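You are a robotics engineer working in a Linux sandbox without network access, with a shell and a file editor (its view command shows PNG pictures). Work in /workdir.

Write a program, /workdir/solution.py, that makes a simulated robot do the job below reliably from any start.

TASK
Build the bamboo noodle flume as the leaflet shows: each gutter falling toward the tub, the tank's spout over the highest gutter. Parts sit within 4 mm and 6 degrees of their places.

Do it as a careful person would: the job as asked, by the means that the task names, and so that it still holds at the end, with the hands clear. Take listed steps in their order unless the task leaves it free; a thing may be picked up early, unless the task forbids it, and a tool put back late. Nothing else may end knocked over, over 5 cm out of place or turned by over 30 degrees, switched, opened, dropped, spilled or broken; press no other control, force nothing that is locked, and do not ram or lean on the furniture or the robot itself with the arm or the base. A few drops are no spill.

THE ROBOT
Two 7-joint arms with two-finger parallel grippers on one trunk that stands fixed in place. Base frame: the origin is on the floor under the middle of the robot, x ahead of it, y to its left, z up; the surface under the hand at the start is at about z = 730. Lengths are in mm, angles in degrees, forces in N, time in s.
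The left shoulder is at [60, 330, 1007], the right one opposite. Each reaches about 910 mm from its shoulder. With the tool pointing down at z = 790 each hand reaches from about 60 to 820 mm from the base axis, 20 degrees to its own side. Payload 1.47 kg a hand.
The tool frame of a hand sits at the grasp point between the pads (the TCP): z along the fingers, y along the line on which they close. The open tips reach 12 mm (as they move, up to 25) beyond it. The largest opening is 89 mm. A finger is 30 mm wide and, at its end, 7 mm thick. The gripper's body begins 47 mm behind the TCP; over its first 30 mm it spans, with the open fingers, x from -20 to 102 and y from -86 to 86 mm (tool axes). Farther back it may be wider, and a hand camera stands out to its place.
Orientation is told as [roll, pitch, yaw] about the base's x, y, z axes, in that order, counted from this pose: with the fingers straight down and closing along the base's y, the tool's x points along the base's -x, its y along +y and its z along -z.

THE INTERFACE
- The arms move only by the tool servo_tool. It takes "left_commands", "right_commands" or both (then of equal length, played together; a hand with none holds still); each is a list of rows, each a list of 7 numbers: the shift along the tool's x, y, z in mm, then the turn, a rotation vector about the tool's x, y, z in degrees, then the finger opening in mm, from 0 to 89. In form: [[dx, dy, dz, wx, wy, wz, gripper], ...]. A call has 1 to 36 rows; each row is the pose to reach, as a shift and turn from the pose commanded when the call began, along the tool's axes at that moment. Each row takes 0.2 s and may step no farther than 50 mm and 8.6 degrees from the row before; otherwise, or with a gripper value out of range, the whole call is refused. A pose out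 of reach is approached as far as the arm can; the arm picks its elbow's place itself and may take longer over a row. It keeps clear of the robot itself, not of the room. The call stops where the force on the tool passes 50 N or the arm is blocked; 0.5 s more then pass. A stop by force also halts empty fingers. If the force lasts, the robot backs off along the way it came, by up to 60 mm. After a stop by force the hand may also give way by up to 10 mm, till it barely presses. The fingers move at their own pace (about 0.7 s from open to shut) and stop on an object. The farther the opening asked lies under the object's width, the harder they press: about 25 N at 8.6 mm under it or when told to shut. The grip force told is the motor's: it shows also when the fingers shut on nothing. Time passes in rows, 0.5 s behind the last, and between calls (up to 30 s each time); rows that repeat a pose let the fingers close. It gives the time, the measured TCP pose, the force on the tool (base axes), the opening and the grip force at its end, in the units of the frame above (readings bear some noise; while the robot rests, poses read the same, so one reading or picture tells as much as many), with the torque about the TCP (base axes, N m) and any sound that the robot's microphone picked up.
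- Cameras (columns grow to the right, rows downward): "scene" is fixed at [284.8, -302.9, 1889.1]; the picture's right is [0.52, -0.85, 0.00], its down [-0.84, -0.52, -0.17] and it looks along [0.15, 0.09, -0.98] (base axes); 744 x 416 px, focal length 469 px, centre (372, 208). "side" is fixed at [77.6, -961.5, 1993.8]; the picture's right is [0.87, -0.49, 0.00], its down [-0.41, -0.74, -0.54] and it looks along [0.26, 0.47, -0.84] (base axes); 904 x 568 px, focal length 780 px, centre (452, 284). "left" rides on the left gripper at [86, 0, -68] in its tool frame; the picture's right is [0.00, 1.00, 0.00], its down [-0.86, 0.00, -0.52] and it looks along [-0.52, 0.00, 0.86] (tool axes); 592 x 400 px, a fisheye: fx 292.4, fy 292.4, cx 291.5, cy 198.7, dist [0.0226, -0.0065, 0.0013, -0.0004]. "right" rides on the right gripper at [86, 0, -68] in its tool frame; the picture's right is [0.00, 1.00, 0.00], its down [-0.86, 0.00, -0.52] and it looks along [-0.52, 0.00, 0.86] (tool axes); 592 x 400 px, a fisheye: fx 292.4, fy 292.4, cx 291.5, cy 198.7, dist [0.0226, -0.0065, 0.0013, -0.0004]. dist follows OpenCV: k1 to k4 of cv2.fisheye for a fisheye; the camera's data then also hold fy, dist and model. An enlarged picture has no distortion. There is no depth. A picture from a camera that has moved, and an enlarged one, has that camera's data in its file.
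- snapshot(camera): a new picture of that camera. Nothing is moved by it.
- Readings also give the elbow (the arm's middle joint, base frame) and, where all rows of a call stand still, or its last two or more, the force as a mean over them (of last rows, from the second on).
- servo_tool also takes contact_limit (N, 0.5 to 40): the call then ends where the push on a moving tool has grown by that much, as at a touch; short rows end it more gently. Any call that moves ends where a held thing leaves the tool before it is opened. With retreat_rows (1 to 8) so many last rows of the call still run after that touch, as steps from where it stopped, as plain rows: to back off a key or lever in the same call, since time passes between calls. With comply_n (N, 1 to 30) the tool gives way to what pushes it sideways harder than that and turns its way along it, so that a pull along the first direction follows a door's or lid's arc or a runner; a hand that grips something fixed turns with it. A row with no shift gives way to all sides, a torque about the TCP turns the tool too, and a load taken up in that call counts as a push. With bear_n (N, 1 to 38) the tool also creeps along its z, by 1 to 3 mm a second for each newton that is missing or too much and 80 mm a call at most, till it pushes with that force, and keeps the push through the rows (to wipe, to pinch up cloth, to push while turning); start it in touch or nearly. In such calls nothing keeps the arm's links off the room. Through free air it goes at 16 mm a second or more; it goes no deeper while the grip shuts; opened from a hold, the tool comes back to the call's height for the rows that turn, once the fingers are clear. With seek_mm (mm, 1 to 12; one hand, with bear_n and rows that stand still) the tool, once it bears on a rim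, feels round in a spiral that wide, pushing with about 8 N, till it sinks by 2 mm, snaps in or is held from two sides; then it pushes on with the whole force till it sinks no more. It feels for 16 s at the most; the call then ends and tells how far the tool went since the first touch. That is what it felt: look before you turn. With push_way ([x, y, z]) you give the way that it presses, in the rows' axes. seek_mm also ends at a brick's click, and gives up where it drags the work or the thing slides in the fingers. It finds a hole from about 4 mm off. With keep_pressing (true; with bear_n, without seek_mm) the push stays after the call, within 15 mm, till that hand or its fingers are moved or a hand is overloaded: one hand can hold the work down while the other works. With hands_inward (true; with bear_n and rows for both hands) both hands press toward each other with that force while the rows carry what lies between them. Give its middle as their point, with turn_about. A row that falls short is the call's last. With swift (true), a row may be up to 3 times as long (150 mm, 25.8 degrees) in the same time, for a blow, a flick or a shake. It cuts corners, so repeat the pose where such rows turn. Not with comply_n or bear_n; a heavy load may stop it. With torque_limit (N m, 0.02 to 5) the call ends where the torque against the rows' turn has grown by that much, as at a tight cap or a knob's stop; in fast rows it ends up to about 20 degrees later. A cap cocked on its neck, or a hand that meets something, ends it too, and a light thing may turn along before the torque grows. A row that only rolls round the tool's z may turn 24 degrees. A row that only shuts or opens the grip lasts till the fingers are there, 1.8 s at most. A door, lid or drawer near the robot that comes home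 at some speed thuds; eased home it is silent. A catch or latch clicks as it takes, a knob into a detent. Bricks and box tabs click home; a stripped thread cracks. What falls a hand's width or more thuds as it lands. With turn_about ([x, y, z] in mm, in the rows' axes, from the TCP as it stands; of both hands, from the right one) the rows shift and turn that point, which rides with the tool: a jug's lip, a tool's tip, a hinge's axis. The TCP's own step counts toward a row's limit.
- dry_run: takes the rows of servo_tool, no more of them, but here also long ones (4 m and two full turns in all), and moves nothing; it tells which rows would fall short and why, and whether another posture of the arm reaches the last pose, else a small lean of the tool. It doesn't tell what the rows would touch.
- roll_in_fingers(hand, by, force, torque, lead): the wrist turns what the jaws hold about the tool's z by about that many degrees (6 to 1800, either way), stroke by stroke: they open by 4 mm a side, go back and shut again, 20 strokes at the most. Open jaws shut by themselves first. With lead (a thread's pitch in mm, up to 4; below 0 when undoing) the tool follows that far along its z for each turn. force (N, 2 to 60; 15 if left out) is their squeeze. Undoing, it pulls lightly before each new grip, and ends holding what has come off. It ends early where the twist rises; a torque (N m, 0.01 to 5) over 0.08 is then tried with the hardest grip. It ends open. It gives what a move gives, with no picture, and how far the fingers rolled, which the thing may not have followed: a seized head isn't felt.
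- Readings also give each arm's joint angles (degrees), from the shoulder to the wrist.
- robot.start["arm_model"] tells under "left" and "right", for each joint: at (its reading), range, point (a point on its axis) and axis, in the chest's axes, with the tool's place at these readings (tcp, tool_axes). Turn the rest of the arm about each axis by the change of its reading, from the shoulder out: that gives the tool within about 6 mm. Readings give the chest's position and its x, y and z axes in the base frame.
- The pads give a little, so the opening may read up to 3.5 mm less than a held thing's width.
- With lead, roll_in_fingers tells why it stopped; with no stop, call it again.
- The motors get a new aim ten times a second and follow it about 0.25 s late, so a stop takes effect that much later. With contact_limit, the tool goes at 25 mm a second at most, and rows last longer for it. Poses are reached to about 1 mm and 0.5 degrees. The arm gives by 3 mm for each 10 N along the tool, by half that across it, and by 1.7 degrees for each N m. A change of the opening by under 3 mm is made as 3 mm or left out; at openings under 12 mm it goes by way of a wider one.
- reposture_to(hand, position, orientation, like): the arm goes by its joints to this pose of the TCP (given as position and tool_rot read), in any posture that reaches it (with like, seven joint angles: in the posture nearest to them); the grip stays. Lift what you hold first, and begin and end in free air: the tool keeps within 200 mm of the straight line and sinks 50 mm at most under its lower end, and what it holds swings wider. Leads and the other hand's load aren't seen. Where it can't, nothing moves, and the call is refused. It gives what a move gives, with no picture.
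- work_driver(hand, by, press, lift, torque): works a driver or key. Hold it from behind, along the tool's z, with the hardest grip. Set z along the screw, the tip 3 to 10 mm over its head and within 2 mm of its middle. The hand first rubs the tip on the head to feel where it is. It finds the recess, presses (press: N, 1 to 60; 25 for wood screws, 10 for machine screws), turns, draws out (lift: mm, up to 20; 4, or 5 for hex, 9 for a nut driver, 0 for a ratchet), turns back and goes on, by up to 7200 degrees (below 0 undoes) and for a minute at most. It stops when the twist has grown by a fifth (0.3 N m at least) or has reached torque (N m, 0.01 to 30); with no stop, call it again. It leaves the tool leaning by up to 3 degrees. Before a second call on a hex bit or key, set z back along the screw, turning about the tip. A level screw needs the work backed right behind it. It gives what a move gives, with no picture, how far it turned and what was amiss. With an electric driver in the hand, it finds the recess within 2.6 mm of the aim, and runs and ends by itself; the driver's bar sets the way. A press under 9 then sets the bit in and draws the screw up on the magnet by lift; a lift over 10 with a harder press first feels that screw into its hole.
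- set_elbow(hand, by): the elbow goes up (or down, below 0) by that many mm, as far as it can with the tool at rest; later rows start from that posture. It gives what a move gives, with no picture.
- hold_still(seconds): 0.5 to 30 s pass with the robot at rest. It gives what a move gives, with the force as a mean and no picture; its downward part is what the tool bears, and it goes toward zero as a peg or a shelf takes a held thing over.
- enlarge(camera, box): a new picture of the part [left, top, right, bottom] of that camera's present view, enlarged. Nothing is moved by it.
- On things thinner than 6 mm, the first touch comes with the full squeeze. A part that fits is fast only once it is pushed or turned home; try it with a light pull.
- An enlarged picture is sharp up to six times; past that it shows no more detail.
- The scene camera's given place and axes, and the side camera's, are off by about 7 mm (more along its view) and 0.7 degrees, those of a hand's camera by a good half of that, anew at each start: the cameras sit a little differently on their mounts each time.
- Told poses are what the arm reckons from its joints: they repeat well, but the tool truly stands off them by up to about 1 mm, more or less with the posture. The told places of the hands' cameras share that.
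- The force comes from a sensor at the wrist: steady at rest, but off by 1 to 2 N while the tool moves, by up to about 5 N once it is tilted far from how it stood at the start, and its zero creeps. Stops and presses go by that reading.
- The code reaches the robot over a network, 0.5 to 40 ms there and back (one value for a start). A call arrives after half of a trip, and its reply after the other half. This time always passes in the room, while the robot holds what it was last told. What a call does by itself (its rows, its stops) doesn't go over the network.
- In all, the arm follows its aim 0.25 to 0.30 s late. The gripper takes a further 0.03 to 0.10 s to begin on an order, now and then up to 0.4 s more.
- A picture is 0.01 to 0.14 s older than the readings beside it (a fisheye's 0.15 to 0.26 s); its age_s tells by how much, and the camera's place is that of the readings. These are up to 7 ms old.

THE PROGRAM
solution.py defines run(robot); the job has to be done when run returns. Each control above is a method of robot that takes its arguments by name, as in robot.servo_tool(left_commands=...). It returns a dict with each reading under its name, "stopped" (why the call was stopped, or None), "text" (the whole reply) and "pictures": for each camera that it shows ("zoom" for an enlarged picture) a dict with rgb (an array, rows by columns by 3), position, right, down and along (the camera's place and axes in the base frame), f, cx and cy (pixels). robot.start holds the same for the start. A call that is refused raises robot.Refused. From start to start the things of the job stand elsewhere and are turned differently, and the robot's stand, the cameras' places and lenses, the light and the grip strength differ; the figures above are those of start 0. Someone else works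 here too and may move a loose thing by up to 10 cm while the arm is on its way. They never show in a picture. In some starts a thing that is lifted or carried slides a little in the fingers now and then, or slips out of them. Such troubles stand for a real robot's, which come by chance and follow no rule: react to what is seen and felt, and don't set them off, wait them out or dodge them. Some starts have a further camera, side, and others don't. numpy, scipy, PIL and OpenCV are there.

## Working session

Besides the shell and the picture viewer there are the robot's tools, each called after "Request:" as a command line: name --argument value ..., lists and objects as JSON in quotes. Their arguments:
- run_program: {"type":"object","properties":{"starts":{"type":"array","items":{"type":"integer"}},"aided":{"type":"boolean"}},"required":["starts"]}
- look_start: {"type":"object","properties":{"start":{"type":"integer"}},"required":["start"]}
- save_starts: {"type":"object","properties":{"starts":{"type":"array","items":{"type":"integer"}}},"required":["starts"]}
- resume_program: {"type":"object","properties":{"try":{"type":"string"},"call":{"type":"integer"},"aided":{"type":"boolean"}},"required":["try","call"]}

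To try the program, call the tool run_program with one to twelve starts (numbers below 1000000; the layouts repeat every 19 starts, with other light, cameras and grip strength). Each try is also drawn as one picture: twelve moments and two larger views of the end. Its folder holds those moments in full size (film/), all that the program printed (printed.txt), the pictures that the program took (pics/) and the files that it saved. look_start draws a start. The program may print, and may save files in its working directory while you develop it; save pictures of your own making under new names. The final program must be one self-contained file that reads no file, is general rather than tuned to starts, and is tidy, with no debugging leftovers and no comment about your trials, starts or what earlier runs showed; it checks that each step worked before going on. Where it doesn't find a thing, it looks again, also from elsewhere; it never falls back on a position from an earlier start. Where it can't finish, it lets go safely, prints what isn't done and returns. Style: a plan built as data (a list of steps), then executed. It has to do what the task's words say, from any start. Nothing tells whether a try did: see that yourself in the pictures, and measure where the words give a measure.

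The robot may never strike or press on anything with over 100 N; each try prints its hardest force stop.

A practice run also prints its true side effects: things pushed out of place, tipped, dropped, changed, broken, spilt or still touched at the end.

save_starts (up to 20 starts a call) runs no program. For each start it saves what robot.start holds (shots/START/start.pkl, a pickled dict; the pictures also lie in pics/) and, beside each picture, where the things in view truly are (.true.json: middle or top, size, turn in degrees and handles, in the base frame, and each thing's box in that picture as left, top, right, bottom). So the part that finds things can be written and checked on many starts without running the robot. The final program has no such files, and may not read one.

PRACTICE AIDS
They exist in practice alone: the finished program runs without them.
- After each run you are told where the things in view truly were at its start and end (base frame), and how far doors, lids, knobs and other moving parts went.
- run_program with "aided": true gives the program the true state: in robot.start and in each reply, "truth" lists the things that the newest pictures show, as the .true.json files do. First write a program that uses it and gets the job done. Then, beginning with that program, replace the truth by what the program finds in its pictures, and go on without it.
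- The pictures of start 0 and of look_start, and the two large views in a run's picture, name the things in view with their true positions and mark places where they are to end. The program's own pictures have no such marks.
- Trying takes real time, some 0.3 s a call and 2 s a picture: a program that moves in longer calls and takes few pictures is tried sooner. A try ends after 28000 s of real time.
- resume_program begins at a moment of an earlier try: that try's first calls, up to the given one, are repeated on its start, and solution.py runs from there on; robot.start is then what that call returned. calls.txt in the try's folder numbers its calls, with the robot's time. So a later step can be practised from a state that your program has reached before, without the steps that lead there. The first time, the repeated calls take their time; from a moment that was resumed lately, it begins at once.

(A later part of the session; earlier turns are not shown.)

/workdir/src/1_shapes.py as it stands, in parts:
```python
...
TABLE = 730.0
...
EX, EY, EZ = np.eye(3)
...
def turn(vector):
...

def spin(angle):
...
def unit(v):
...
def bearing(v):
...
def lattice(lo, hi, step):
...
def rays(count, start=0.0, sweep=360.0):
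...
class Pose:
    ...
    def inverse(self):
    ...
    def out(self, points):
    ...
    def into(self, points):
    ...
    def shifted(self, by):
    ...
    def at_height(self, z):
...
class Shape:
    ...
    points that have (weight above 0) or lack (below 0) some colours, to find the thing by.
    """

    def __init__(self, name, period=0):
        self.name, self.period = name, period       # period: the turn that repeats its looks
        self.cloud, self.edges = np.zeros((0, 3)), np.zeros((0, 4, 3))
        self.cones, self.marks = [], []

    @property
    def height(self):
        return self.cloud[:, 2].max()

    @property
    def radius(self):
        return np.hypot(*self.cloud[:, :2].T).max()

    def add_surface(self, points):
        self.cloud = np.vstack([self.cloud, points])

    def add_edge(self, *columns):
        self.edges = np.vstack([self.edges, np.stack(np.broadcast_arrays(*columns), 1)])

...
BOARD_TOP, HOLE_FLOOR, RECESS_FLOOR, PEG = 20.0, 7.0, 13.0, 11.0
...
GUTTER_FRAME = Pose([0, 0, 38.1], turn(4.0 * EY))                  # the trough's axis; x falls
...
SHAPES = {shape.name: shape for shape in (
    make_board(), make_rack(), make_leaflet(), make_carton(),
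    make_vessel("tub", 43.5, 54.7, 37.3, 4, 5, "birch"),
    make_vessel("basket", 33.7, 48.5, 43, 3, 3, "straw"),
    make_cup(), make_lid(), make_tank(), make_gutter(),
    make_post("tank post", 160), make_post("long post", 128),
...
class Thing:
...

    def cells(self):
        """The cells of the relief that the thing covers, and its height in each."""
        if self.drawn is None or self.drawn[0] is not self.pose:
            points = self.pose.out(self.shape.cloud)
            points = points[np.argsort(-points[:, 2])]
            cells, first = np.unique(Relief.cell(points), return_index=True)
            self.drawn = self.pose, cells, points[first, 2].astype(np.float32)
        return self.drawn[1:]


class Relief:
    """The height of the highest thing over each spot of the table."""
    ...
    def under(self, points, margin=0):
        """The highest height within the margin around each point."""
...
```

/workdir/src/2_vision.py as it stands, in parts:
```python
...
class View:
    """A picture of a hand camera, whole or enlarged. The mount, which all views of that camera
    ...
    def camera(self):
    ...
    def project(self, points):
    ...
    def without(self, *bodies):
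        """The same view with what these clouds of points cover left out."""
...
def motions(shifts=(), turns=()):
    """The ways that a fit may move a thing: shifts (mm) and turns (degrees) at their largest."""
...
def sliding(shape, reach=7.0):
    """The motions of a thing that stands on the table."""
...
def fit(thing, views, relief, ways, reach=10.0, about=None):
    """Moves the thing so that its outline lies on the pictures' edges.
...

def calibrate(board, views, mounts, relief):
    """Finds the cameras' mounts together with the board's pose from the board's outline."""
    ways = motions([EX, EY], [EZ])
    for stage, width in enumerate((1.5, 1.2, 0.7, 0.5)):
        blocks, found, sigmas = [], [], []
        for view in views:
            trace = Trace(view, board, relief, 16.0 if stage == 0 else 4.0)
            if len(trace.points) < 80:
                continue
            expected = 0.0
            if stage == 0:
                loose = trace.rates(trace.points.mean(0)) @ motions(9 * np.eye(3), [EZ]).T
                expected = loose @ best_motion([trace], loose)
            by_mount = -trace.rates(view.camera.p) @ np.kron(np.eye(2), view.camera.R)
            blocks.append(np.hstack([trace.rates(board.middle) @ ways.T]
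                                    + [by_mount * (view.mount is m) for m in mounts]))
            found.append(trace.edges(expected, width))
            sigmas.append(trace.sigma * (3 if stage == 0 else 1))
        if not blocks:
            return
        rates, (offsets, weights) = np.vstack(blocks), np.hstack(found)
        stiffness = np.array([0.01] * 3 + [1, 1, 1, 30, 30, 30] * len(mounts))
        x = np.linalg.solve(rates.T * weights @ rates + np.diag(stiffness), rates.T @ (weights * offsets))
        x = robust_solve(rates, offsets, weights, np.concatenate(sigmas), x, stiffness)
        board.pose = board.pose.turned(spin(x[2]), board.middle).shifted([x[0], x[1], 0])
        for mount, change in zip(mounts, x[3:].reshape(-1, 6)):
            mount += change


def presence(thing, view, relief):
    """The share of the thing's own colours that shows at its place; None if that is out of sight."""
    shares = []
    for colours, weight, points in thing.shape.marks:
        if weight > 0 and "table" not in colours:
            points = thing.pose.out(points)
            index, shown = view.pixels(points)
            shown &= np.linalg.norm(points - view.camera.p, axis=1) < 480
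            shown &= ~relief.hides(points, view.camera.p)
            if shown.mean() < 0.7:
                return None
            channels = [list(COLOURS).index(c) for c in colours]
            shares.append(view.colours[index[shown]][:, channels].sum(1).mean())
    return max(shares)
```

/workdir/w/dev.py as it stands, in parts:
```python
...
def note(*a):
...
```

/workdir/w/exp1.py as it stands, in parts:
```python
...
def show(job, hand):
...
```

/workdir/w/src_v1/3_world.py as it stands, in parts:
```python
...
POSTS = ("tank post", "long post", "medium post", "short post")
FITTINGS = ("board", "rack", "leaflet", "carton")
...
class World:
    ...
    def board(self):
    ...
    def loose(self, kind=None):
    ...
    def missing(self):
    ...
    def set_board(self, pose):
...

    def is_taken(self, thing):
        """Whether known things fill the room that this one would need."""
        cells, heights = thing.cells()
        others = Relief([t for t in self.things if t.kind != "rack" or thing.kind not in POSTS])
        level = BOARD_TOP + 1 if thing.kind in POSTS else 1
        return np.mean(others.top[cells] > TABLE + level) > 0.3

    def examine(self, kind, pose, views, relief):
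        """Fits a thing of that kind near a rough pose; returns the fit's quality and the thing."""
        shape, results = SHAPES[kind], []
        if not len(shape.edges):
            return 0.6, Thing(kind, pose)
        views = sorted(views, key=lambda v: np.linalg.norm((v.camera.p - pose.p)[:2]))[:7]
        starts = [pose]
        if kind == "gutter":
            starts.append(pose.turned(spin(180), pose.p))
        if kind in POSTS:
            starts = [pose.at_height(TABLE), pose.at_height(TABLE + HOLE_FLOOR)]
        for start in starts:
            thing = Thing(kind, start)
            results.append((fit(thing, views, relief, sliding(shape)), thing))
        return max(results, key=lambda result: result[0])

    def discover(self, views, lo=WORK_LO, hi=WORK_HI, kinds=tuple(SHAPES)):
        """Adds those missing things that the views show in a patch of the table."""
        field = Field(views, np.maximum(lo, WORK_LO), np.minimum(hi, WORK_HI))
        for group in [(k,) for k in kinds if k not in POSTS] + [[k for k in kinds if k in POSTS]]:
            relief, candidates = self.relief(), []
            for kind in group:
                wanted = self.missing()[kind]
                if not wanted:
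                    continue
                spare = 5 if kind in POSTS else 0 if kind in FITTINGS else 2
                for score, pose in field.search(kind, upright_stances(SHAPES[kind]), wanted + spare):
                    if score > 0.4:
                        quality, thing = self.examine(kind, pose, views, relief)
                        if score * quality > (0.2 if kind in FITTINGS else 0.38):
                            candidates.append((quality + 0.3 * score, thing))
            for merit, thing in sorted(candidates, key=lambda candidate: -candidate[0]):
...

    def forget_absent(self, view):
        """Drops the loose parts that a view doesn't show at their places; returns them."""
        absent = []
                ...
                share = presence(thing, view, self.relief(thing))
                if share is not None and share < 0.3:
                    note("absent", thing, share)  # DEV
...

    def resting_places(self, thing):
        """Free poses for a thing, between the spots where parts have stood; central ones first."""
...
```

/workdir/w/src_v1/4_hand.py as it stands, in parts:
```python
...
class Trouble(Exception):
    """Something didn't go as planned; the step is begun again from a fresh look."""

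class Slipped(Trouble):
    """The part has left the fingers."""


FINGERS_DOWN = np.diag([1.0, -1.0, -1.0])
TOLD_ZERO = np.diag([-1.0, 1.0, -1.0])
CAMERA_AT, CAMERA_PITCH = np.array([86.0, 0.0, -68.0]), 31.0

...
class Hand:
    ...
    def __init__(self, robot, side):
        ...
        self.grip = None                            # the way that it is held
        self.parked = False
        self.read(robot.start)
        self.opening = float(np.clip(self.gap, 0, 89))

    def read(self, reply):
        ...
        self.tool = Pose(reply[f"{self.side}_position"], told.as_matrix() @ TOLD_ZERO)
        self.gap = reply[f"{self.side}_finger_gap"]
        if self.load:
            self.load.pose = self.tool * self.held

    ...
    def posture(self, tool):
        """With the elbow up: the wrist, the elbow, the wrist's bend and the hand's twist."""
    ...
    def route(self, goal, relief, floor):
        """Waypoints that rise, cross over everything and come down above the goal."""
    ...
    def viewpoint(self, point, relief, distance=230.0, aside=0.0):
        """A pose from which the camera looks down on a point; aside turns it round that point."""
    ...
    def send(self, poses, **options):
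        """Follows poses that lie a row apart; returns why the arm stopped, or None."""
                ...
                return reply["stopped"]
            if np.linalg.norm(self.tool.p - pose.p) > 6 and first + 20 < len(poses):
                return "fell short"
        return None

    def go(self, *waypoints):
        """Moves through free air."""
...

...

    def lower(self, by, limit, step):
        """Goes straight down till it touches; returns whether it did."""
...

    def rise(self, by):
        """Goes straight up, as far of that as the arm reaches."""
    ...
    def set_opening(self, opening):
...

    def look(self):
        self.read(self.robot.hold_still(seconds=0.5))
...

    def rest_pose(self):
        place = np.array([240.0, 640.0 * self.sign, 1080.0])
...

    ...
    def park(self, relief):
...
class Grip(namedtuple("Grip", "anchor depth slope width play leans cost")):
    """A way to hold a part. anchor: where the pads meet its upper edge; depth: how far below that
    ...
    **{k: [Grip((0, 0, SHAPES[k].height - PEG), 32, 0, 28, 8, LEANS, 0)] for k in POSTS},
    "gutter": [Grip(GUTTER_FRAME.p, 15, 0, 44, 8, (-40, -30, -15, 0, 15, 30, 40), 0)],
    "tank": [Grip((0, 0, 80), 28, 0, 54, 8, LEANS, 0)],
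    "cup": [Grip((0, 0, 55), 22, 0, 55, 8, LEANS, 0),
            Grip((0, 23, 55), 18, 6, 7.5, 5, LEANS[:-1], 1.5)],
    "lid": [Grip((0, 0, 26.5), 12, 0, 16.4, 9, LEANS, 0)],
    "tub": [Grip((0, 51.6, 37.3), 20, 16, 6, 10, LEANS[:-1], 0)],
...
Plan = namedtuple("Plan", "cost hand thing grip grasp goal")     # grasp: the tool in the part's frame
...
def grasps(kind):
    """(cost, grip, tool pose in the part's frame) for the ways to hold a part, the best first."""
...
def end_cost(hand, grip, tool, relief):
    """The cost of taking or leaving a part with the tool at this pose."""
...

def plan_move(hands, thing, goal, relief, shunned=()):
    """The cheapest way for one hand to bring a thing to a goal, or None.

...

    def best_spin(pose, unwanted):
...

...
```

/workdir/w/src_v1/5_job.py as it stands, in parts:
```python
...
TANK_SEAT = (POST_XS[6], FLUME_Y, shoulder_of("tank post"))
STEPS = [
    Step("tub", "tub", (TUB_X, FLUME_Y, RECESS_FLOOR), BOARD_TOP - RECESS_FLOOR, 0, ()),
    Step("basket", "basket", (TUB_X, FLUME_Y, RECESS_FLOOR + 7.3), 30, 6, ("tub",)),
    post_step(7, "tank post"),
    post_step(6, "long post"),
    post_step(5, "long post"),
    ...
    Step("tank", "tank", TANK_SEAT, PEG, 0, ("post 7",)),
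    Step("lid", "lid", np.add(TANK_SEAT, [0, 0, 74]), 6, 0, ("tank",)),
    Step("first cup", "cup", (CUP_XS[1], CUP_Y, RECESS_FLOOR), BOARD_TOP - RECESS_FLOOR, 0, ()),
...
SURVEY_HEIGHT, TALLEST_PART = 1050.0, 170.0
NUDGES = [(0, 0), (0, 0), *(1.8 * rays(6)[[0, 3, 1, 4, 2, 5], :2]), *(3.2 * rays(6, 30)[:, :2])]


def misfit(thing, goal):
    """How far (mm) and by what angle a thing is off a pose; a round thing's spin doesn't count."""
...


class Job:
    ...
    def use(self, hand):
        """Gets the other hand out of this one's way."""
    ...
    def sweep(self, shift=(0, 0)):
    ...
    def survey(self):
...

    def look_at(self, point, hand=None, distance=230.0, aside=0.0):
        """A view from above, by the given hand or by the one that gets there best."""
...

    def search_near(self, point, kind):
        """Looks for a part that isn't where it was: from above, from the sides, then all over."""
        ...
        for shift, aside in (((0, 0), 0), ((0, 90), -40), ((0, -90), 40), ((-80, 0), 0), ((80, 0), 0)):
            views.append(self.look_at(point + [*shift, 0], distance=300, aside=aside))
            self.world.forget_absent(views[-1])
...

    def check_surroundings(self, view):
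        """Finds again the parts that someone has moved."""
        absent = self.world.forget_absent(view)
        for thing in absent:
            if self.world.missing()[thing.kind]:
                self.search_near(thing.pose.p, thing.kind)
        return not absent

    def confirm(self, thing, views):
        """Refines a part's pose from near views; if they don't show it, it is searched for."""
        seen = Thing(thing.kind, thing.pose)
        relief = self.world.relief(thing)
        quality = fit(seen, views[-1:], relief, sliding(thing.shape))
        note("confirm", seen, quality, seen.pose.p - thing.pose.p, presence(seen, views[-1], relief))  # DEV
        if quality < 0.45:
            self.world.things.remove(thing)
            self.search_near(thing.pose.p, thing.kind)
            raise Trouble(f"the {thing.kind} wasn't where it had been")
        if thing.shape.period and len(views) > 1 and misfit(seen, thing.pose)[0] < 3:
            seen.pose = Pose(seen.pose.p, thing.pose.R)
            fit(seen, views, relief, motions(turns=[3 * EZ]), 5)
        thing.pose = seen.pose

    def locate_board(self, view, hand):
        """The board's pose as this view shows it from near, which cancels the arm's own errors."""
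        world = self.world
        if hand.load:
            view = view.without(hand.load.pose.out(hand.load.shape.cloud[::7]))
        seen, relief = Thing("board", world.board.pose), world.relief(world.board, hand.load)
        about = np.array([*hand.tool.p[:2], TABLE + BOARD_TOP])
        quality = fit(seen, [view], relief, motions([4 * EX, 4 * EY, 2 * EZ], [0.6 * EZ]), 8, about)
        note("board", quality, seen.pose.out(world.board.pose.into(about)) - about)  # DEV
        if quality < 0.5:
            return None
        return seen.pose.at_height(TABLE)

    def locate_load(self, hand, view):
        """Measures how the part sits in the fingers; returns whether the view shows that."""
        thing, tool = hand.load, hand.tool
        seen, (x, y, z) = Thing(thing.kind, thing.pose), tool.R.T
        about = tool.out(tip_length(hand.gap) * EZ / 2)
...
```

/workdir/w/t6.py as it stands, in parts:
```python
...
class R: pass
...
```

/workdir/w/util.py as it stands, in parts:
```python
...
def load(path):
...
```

```bash
cd /workdir && python3 - <<'E'
s=open('/workdir/src/4_hand.py').read()
def rep(old,new):
    global s
    assert s.count(old)==1,(s.count(old),old)
    s=s.replace(old,new)
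def between(a,b): return s[s.index(a):s.index(b)]

rep('''        self.parked = False
        self.read(robot.start)
''','''        self.whole_view = None                      # the last picture that wasn't enlarged
        self.parked = self.at_rest = False
        self.read(robot.start)
''')
rep('''        self.gap = reply[f"{self.side}_finger_gap"]
''','''        self.gap, self.elbow = reply[f"{self.side}_finger_gap"], reply[f"{self.side}_elbow"]
        self.at_rest = False
        self.joints = np.array(reply[f"{self.side}_joint angles"])  # DEV
''')
rep(between('    def go(self, *waypoints):','    def lower(self, by'),'''    def go(self, *waypoints, careful=False):
        """Moves through free air; if careful, slowly and only till it touches something."""
        step = 5 if careful else 30 if self.load else 40
        poses = [p for a, b in zip((self.tool, *waypoints), waypoints)
                 for p in self.between(a, b, step, step / 4 if careful else 7.5)]
        if self.send(poses, **({"contact_limit": 8} if careful else {})):
            raise Trouble(f"the {self.side} hand met something on its way")
        if np.linalg.norm(self.tool.p - waypoints[-1].p) > 8:
            raise Trouble(f"the {self.side} arm can't reach its goal")

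    def raise_elbow(self):
        sag = self.posture(self.tool)[1][2] - self.elbow[2]
        if sag > 40:
            before = self.joints, self.tool  # DEV
            self.read(self.robot.set_elbow(hand=self.side, by=float(sag)))
            note("elbow", self.side, sag, self.posture(self.tool)[1][2] - self.elbow[2], before[0].round(), self.joints.round(), self.tool.p - before[1].p)  # DEV

    def travel(self, goal, relief, floor=TABLE + 120, careful=False):
        """Goes to a pose over everything that is known, and no lower than the floor."""
        track = self.route(goal, relief, floor)
        if track[0].p[2] > self.tool.p[2] + 2:
            self.go(track[0])
        self.raise_elbow()
        self.go(*track[1:])
        self.raise_elbow()
        if track[-1].p[2] > goal.p[2] + 2:
            self.go(goal, careful=careful)

    def settle(self, goal, point):
        """Goes to a nearby pose and corrects it till a point of the tool's frame is in line."""
        self.go(goal, careful=True)
        for _ in range(3):
            miss = (goal.out(point) - self.tool.out(point)) * [1, 1, 0]
            if np.linalg.norm(miss) < 0.5:
                break
            self.go(self.tool.shifted(miss))

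''')
rep('''            if np.linalg.norm(self.tool.p - pose.p) > 6 and first + 20 < len(poses):
                return "fell short"
        return None
''','''            if np.linalg.norm(self.tool.p - pose.p) > 8:
                break
        return None
''')
rep(between('    def look(self):','    def rest_pose(self):'),'''    def look(self, points=None):
        """The camera's whole view, or an enlarged one of what lies around the points."""
        if not self.at_rest:
            self.read(self.robot.hold_still(seconds=0.5))
            self.at_rest = True
        if points is None:
            picture = self.robot.snapshot(camera=self.side)["pictures"][self.side]
            self.whole_view = View(picture, self.tool, self.gap, self.mount)
            return self.whole_view
        whole = self.whole_view
        pixels = whole.project(whole.tool.out(self.tool.into(points)))
        size = np.array(whole.free.shape[::-1]) - 1
        lo = np.clip(pixels.min(0) - 14, 0, size - 100)
        hi = np.clip(pixels.max(0) + 14, lo + 100, size)
        reply = self.robot.enlarge(camera=self.side, box=[int(v) for v in (*lo, *hi)])
        return View(reply["pictures"]["zoom"], self.tool, self.gap, self.mount)

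''')
rep('''"gutter": [Grip(GUTTER_FRAME.p, 15, 0''','''"gutter": [Grip(GUTTER_FRAME.p, 26, 0''')
rep('''"tank": [Grip((0, 0, 80), 28, 0''','''"tank": [Grip((0, 0, 80), 32, 0''')
rep('''"cup": [Grip((0, 0, 55), 22, 0''','''"cup": [Grip((0, 0, 55), 28, 0''')
rep('''"lid": [Grip((0, 0, 26.5), 12, 0, 16.4''','''"lid": [Grip((0, 0, 27), 12, 0, 17.4''')
s=s[:s.index('def plan_move(')]+'''def best_spin(hand, grip, grasp, kind, pose, relief, shunned=()):
    """The cost and the spin of a part at a pose that suits a grasp best, if the part is round.

    Grasps cost more for each of the shunned (hand, tool attitude) pairs that they resemble.
    """
    options = []
    for angle in (0,) if SHAPES[kind].period else range(0, 360, 12):
        turned = Pose(R=spin(angle))
        tool = pose * turned * grasp
        dislike = sum(1 + 3 * np.allclose(tool.R, R, atol=0.25) for h, R in shunned if h is hand)
        options.append((end_cost(hand, grip, tool, relief) + dislike, turned))
    return min(options, key=lambda option: option[0])


def plan_move(hands, thing, goal, relief, shunned=()):
    """The cheapest way for one hand to bring a thing to a goal, or None."""
    best = Plan(np.inf, *[None] * 5)
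    for (cost, grip, grasp), hand in itertools.product(grasps(thing.kind), hands):
        if cost >= best.cost:
            break
        leaving, at_goal = best_spin(hand, grip, grasp, thing.kind, goal, relief)
        if cost + leaving < best.cost:
            taking, at_start = best_spin(hand, grip, grasp, thing.kind, thing.pose, relief, shunned)
            if cost + leaving + taking < best.cost:
                best = Plan(cost + leaving + taking, hand, thing, grip, at_start * grasp,
                            goal * at_goal * at_start.inverse())
    return best if best.hand else None
'''
rep('''class Slipped(Trouble):
    """The part has left the fingers."""
''','''class Slipped(Trouble):
    """The part has left the fingers."""


class Moved(Trouble):
    """A thing isn't where it was last seen."""
''')
open('/workdir/src/4_hand.py','w').write(s)

s=open('/workdir/src/2_vision.py').read()
rep('''def calibrate(board''','''def best_fit(kind, starts, views, relief, ways, reach=6.0, about=None):
    """Fits a thing from each of several poses; returns the best quality and the thing for it."""
    things = [Thing(kind, start) for start in starts]
    qualities = [fit(thing, views, relief, ways, reach, about) for thing in things]
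    return max(qualities), things[np.argmax(qualities)]


def calibrate(board''')
rep('''            shown &= np.linalg.norm(points - view.camera.p, axis=1) < 480
''','''            shown &= np.linalg.norm(points - view.camera.p, axis=1) < 480
            shown &= unit(view.camera.p - points)[:, 2] > 0.6
''')
open('/workdir/src/2_vision.py','w').write(s)

s=open('/workdir/src/1_shapes.py').read()
rep('''    def cells(self):''','''    @property
    def hull(self):
        """Enough points of its surface to bound it."""
        return self.pose.out(self.shape.cloud[::7])

    def cells(self):''')
open('/workdir/src/1_shapes.py','w').write(s)

s=open('/workdir/src/3_world.py').read()
rep(between('    def examine(self','    def discover(self'),'''    def supports(self, kind, pose):
        """The heights that a thing of that kind may stand at, at the place of this pose."""
        if kind in FITTINGS or Relief([t for t in self.things if t.kind in FITTINGS]).under(pose.p, 8) <= TABLE:
            return [TABLE]
        return [TABLE, TABLE + BOARD_TOP] + [TABLE + HOLE_FLOOR] * (kind in POSTS)

    def examine(self, kind, pose, views, relief):
        """Fits a thing of that kind near a rough pose; returns the fit's quality and the thing."""
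        shape = SHAPES[kind]
        if not len(shape.edges):
            return 0.6, Thing(kind, pose)
        views = sorted(views, key=lambda v: np.linalg.norm((v.camera.p - pose.p)[:2]))[:7]
        starts = [pose.at_height(z) for z in self.supports(kind, pose)]
        if kind == "gutter":
            starts += [start.turned(spin(180), start.p) for start in starts]
        return best_fit(kind, starts, views, relief, sliding(shape), 10)

''')
rep('share < 0.3:','share < 0.4:')
open('/workdir/src/3_world.py','w').write(s)

s=open('/workdir/src/5_job.py').read()
rep('np.add(TANK_SEAT, [0, 0, 74]), 6, 0','np.add(TANK_SEAT, [0, 0, 73]), 7, 0')
rep(between('NUDGES = ','def misfit('),'''NUDGES = [(0, 0), (0, 0), *(1.6 * rays(4, -45)[[0, 2, 1, 3], :2]), (0, 0)]


''')
s=s[:s.index('    def check_surroundings(')]+'''    def check_surroundings(self, view):
        """Finds again the parts that someone has moved; the plan is then made anew."""
        absent = self.world.forget_absent(view)
        for thing in absent:
            if self.world.missing()[thing.kind]:
                self.search_near(thing.pose.p, thing.kind)
        if absent:
            raise Moved(f"the {absent[0].kind} wasn't where it had been")

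    def find_again(self, thing):
        self.world.things.remove(thing)
        self.search_near(thing.pose.p, thing.kind)

    def confirm(self, thing, hand):
        """Refines a loose part's pose from an enlarged view; returns how far that moved it."""
        starts = [thing.pose]
        if thing.kind == "gutter":
            starts.append(thing.pose * Pose(R=spin(180)))
        quality, seen = best_fit(thing.kind, starts, [hand.look(thing.hull)], self.world.relief(thing),
                                 np.vstack([sliding(thing.shape, 5), motions([2 * EZ])]), 7)
        note("confirm", seen, quality, seen.pose.p - thing.pose.p)  # DEV
        if quality < 0.6:
            self.find_again(thing)
            raise Moved(f"the {thing.kind} wasn't where it had been")
        shift = misfit(seen, thing.pose)[0]
        thing.pose = seen.pose
        return shift

    def locate_board(self, hand):
        """Takes the board's pose from a near view, which cancels the arm's own errors there."""
        world, view = self.world, hand.look()
        if hand.load:
            view = view.without(hand.load.hull)
        known, relief = world.board.pose, world.relief(world.board, hand.load)
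        about = np.array([*hand.tool.p[:2], TABLE + BOARD_TOP])
        ways = motions([4 * EX, 4 * EY, 2 * EZ], [0.6 * EZ])
        for shifts in ([0 * EZ], lattice([-16, -16, 0], [16, 16, 0], 8)):
            quality, seen = best_fit("board", map(known.shifted, shifts), [view], relief, ways, 8, about)
            note("board", quality, seen.pose.out(known.into(about)) - about)  # DEV
            if quality > 0.75:
                world.set_board(seen.pose.at_height(TABLE))
                return True
        return False

    def locate_load(self, hand):
        """Measures how the part sits in the fingers, where it may have slid or turned."""
        thing, (x, y, z) = hand.load, hand.tool.R.T
        views = [hand.look(np.vstack([thing.hull, thing.hull - 15 * EZ]))]
        about, nothing = hand.tool.out(10 * EZ), Relief([])
        swing = min(6.0, np.degrees(5 / max(thing.shape.height, thing.shape.radius)))
        rolls = thing.kind == "gutter" or hand.grip.slope != 0
        turns = [swing * y, (5 if rolls else 0.7) * x] + [2 * z] * bool(thing.shape.period or rolls)
        ways = motions([3 * x, 1.5 * y, 3 * z], turns)
        quality, seen = best_fit(thing.kind, [thing.pose], views, nothing, ways, 6, about)
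        for pitches in ((0,), (-2 * swing, 2 * swing, -4 * swing, 4 * swing)):
            if quality > 0.9:
                break
            starts = [thing.pose.turned(turn(pitch * y + roll * x), about).shifted(-slide * EZ)
                      for pitch in pitches for slide in range(-5, 31, 5)
                      for roll in ((0, -10, 10, -20, 20) if rolls else (0,))]
            other = best_fit(thing.kind, starts, views, nothing, ways, 6, about)
            if other[0] > quality + 0.08:
                quality, seen = other
        note("load", thing.kind, quality, "foot", (seen.pose.p - thing.pose.p) @ spin(bearing(x)), "rot", Rotation.from_matrix(hand.tool.R.T @ seen.pose.R @ thing.pose.R.T @ hand.tool.R).as_rotvec(degrees=True), hand.gap)  # DEV
        if quality > 0.6:
            hand.held, thing.pose = hand.tool.inverse() * seen.pose, seen.pose

    def is_in_place(self, thing, step, hand=None):
        """Looks whether a part sits on its seat; if not, its pose becomes what the pictures show."""
        world, seen, quality = self.world, thing, 0.0
        for aside in (None, 0, 60, -60)[hand is None:]:
            if aside is not None:
                hand = self.move_over(thing.pose.out(thing.shape.height * EZ), hand, 180, aside)
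            self.locate_board(hand)
            goal, views = world.board.pose * Pose(step.seat), [hand.look(thing.hull)]
            swing = min(4.0, np.degrees(4 / max(thing.shape.height, thing.shape.radius)))
            turns = [swing * EX, swing * EY] + [2 * swing * EZ] * bool(thing.shape.period)
            starts = [goal.shifted(z * EZ) for z in (0, step.entry / 2, step.entry)]
            quality, seen = best_fit(thing.kind, starts, views, world.relief(thing),
                                     motions(3.5 * np.eye(3), turns))
            shift, angle = misfit(seen, goal)
            note("verify", step.name, quality, goal.into(seen.middle) - thing.shape.height / 2 * EZ, Rotation.from_matrix(goal.R.T @ seen.pose.R).as_rotvec(degrees=True))  # DEV
            if quality > 0.6 and shift < 3.2 and angle < 4.5:
                return True
        thing.seat, thing.pose = None, seen.pose
        if quality < 0.6:
            self.find_again(thing)
        return False

    # Handling

    def choose(self, things, goal, shunned):
        """The best plan for one of the things; if no hand reaches both ends, one to a relay spot."""
        world = self.world
        plans = [plan_move(self.hands, t, goal, world.relief(t), shunned) for t in things]
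        if any(plans):
            return min(filter(None, plans), key=lambda plan: plan.cost), True
        for thing in things:
            relief, options = world.relief(thing), []
            for rest in itertools.islice(world.resting_places(thing), 60):
                onward = plan_move(self.hands, Thing(thing.kind, rest), goal, relief)
                first = onward and plan_move(self.hands, thing, rest, relief, shunned)
                if first:
                    options.append((first.cost + onward.cost, first))
                if len(options) >= 10:
                    break
            if options:
                return min(options, key=lambda option: option[0])[1], False
        raise Trouble(f"no hand can bring the {things[0].kind} to its place")

    def take(self, plan):
        """Grips the part and lifts it a little."""
        hand, thing, grip = self.use(plan.hand), plan.thing, plan.grip
        hover = grip.depth + 25
        hand.opening = grip.opening
        hand.travel((thing.pose * plan.grasp).shifted(hover * EZ), self.world.relief(), careful=True)
        self.check_surroundings(hand.look())
        if self.confirm(thing, hand) > 5:
            raise Moved(f"the {thing.kind} wasn't where it had been")
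        tool = thing.pose * plan.grasp
        hand.settle(tool.shifted((hover - 10) * EZ), np.zeros(3))
        if hand.lower(hand.tool.p[2] - tool.p[2], 5, 5) and hand.tool.p[2] > tool.p[2] + 3:
            hand.rise(hover)
            raise Trouble(f"the fingers met something above the {thing.kind}")
        hand.set_opening(0)
        note("gap", hand.gap, hand.tool.p - tool.p)  # DEV
        if not max(grip.least_gap, grip.width - 6) <= hand.gap <= grip.width + 5:
            hand.set_opening(grip.opening)
            hand.rise(hover)
            raise Trouble(f"the fingers didn't close on the {thing.kind}")
        held = hand.tool.inverse() * thing.pose
        centred = (plan.grasp.inverse().p[1] - held.p[1]) * EY
        hand.load, hand.held, hand.grip = thing, held.shifted(centred), grip
        if hand.send(hand.between(hand.tool, hand.tool.shifted(22 * EZ), 5, 7.5), contact_limit=12):
            raise Trouble(f"the {thing.kind} is stuck")
        expected = thing.middle
        self.locate_load(hand)
        if (expected - thing.middle)[2] > 0.55 * grip.depth:
            raise Trouble(f"the {thing.kind} has slid to the fingertips")

    def goal_for_load(self, hand, goal):
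        """The goal, spun to suit the way that the part now sits in the hand; None if none does."""
        cost, turned = best_spin(hand, hand.grip, hand.held.inverse(), hand.load.kind, goal,
                                 self.world.relief(hand.load))
        return goal * turned if cost < np.inf else None

    def set_down(self, hand, goal, entry=0.0, drop=0.0, on_board=False):
        """Brings the load over its goal, lines it up by eye and lowers it till it rests there."""
        world, thing = self.world, hand.load
        seat = world.board.pose.inverse() * goal

        def height():
            return thing.pose.p[2] - goal.p[2] - drop

        hand.travel(goal.shifted((entry + 32) * EZ) * hand.held.inverse(), world.relief(thing), careful=True)
        self.locate_load(hand)
        for nudge in NUDGES:
            for _ in range(3):
                if on_board:
                    self.locate_board(hand)
                    goal = world.board.pose * seat
                shift, angle = misfit(thing, goal.at_height(thing.pose.p[2]))
                hand.settle(goal.shifted([*nudge, entry + 7]) * hand.held.inverse(), hand.held.p)
                if shift < 4 and angle < 3:
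                    break
                self.locate_load(hand)
            hand.lower(height() + (0 if drop else 5), 5, 2)
            note("lowered", thing.kind, height(), (thing.pose.p - goal.p)[:2], nudge)  # DEV
            if 2 < height() < entry - 1 and not drop:
                hand.lower(height() + 4, 10, 1.5)
                note("pressed", thing.kind, height(), (thing.pose.p - goal.p)[:2], nudge)  # DEV
            self.locate_load(hand)
            if height() < 2.8:
                self.let_go(hand)
                return
            hand.rise(max(entry + 12 - drop - height(), 8))
            self.locate_load(hand)
        raise Trouble(f"the {thing.kind} doesn't go into its place")

    def let_go(self, hand):
        hand.load = None
        hand.set_opening(hand.grip.opening)
        hand.send(hand.between(hand.tool, hand.tool.shifted((hand.grip.depth + 16) * EZ), 8, 7.5))

    def put_aside(self, hand, origin):
        """Leaves the load where it came from, or else at a free spot, or else right below."""
        thing = hand.load
        places = itertools.chain([origin], itertools.islice(self.world.resting_places(thing), 60))
        goals = filter(None, (self.goal_for_load(hand, place) for place in places))
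        for goal in itertools.islice(goals, 3):
            try:
                self.set_down(hand, goal, BOARD_TOP - HOLE_FLOOR if goal.p[2] > TABLE + 4 else 0)
                return
            except Slipped:
                raise
            except Trouble as trouble:
                print(f"Putting the {thing.kind} aside: {trouble}")
        hand.lower(thing.hull[:, 2].min() - TABLE + 5, 5, 4)
        self.let_go(hand)

    def move(self, plan, step=None):
        """Carries out a plan that ends on a step's seat, or on the table; the hand ends empty."""
        hand, thing, origin = plan.hand, plan.thing, plan.thing.pose
        try:
            try:
                self.take(plan)
                goal = self.goal_for_load(hand, plan.goal)
                if goal is None:
                    raise Trouble(f"the {thing.kind} sits badly in the fingers")
                if step:
                    self.set_down(hand, goal.shifted(-step.drop * EZ), step.entry, step.drop, True)
                else:
                    self.set_down(hand, goal)
            except Trouble as trouble:
                if hand.load and not isinstance(trouble, Slipped):
                    note("ASIDE", trouble)  # DEV
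                    self.put_aside(hand, origin)
                raise
        except Slipped:
            note("SLIP", thing, hand.tool)  # DEV
            hand.load = None
            hand.rise(40)
            self.find_again(thing)
            raise

    def attempt(self, step, shunned):
        """One move of a part toward its place; returns whether the step is then done."""
        world = self.world
        if not world.loose(step.kind):
            world.discover(self.sweep())
        if not world.loose(step.kind):
            raise Trouble(f"no {step.kind} is to be seen")
        goal = (world.board.pose * Pose(step.seat)).shifted(step.drop * EZ)
        strays = [t for t in world.loose(step.kind) if world.is_over_board(t)]
        plan, _ = self.choose(strays or world.loose(step.kind), goal, shunned)
        thing = plan.thing
        self.check_surroundings(self.move_over(thing.middle, plan.hand).look())
        self.confirm(thing, plan.hand)
        plan, direct = self.choose([thing], goal, shunned)
        tool = thing.pose * plan.grasp
        note("plan", step.name, plan.hand.side, plan.cost, direct, tool, plan.goal * plan.grasp)  # DEV
        try:
            self.move(plan, step if direct else None)
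        except Trouble as trouble:
            if not isinstance(trouble, (Moved, Slipped)):
                shunned.append((plan.hand, tool.R))
            raise
        if not direct or not self.is_in_place(thing, step, plan.hand):
            return False
        thing.seat = Pose(step.seat)
        thing.pose = world.board.pose * thing.seat
        self.done[step.name] = thing
        return True

    def carry_out(self, step):
        shunned = []
        for _ in range(8):
            try:
                if self.attempt(step, shunned):
                    return
            except Trouble as trouble:
                print(f"{step.name}: {trouble}")
                note("TROUBLE", step.name, trouble)  # DEV

    def inspect(self):
        """Looks once more at the parts that lie on top; those out of place count as not done."""
        covered = {name for step in STEPS if step.name in self.done for name in step.needs}
        for step in STEPS:
            if step.name in self.done.keys() - covered and not self.is_in_place(self.done[step.name], step):
                del self.done[step.name]

    def build(self):
        self.survey()
        for _ in range(2):
            for step in STEPS:
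                if step.name not in self.done and all(name in self.done for name in step.needs):
                    self.carry_out(step)
            self.inspect()
            if len(self.done) == len(STEPS):
                return

    def clear_hands(self):
        for hand in self.hands:
            hand.park(self.world.relief())


def run(robot):
    job = Job(robot)
    try:
        job.build()
    except (Trouble, robot.Refused) as trouble:
        print(f"Stopped: {trouble}")
    job.clear_hands()
    left = [step.name for step in STEPS if step.name not in job.done]
    print("Not done: " + ", ".join(left) if left else "The flume is built.")
'''
rep(between('    def look_at(self','    def search_near('),'''    def move_over(self, point, hand=None, distance=230.0, aside=0.0):
        """Aims a camera at a point from above: the given hand's, or that which gets there best."""
        relief = self.world.relief()
        options = [(h.viewpoint(point, relief, distance, aside), h) for h in ([hand] if hand else self.hands)]
        (_, tool), hand = min(options, key=lambda option: option[0][0] + 0.5 * option[1].parked)
        self.use(hand).travel(tool, relief)
        if hand.opening < 89:
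            hand.set_opening(89)
        return hand

''')
rep('views.append(self.look_at(point + [*shift, 0], distance=300, aside=aside))','views.append(self.move_over(point + [*shift, 0], distance=300, aside=aside).look())')
open('/workdir/src/5_job.py','w').write(s)
s=open('/workdir/src/3_world.py').read()
rep('''    def is_taken(self''','''    def is_over_board(self, thing):
        return Relief([self.board]).under(thing.hull).max() > TABLE

    def is_taken(self''')
open('/workdir/src/3_world.py','w').write(s)
E
python3 w/build.py; cat w/t6.py
```

```text
1669 lines
from t2 import *
import pickle
class R: pass
QUIET[0]=True
for run in sys.argv[1:]:
    n=run; run=glob.glob('runs/00[79]_start'+run)[0]
    V,M=runviews(run); T=truths(run); t0=time.time()
    r=R(); r.start=pickle.load(open(f'shots/{n}/start.pkl','rb')); job=Job(r); w=job.world
    S=[v for v in V if v.told.p[2]>1100]
    w.discover(S,kinds=('board','leaflet')); calibrate(w.board,V,M,Relief([])); w.discover(S+[V[6],V[14]])
    bad=[t for t in T if not any(o.kind==t.kind and misfit(o,t.pose)[0]<5 and misfit(o,t.pose)[1]<8 for o in w.things)]
    print(run,'missing',dict(w.missing()),'bad',[fmt(b) for b in bad],[fmt(t) for t in w.things if t.kind=='rack'],round(time.time()-t0,1))
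    for s in STEPS:
        goal=(w.board.pose*Pose(s.seat)).shifted(s.drop*EZ)
        for k in range(2):
            try: p,direct=job.choose(w.loose(s.kind),goal,[])
            except Trouble as e: print('  !!',s.name,e); break
            if p.cost>3 or not direct: print('  ',s.name,p.hand.side,'%.1f'%p.cost,direct,fmt(p.thing.pose*p.grasp),fmt(p.goal*p.grasp))
            p.thing.pose=p.goal.shifted(-s.drop*EZ)
            if direct: p.thing.seat=Pose(s.seat); break
    print('  ',round(time.time()-t0,1))
```

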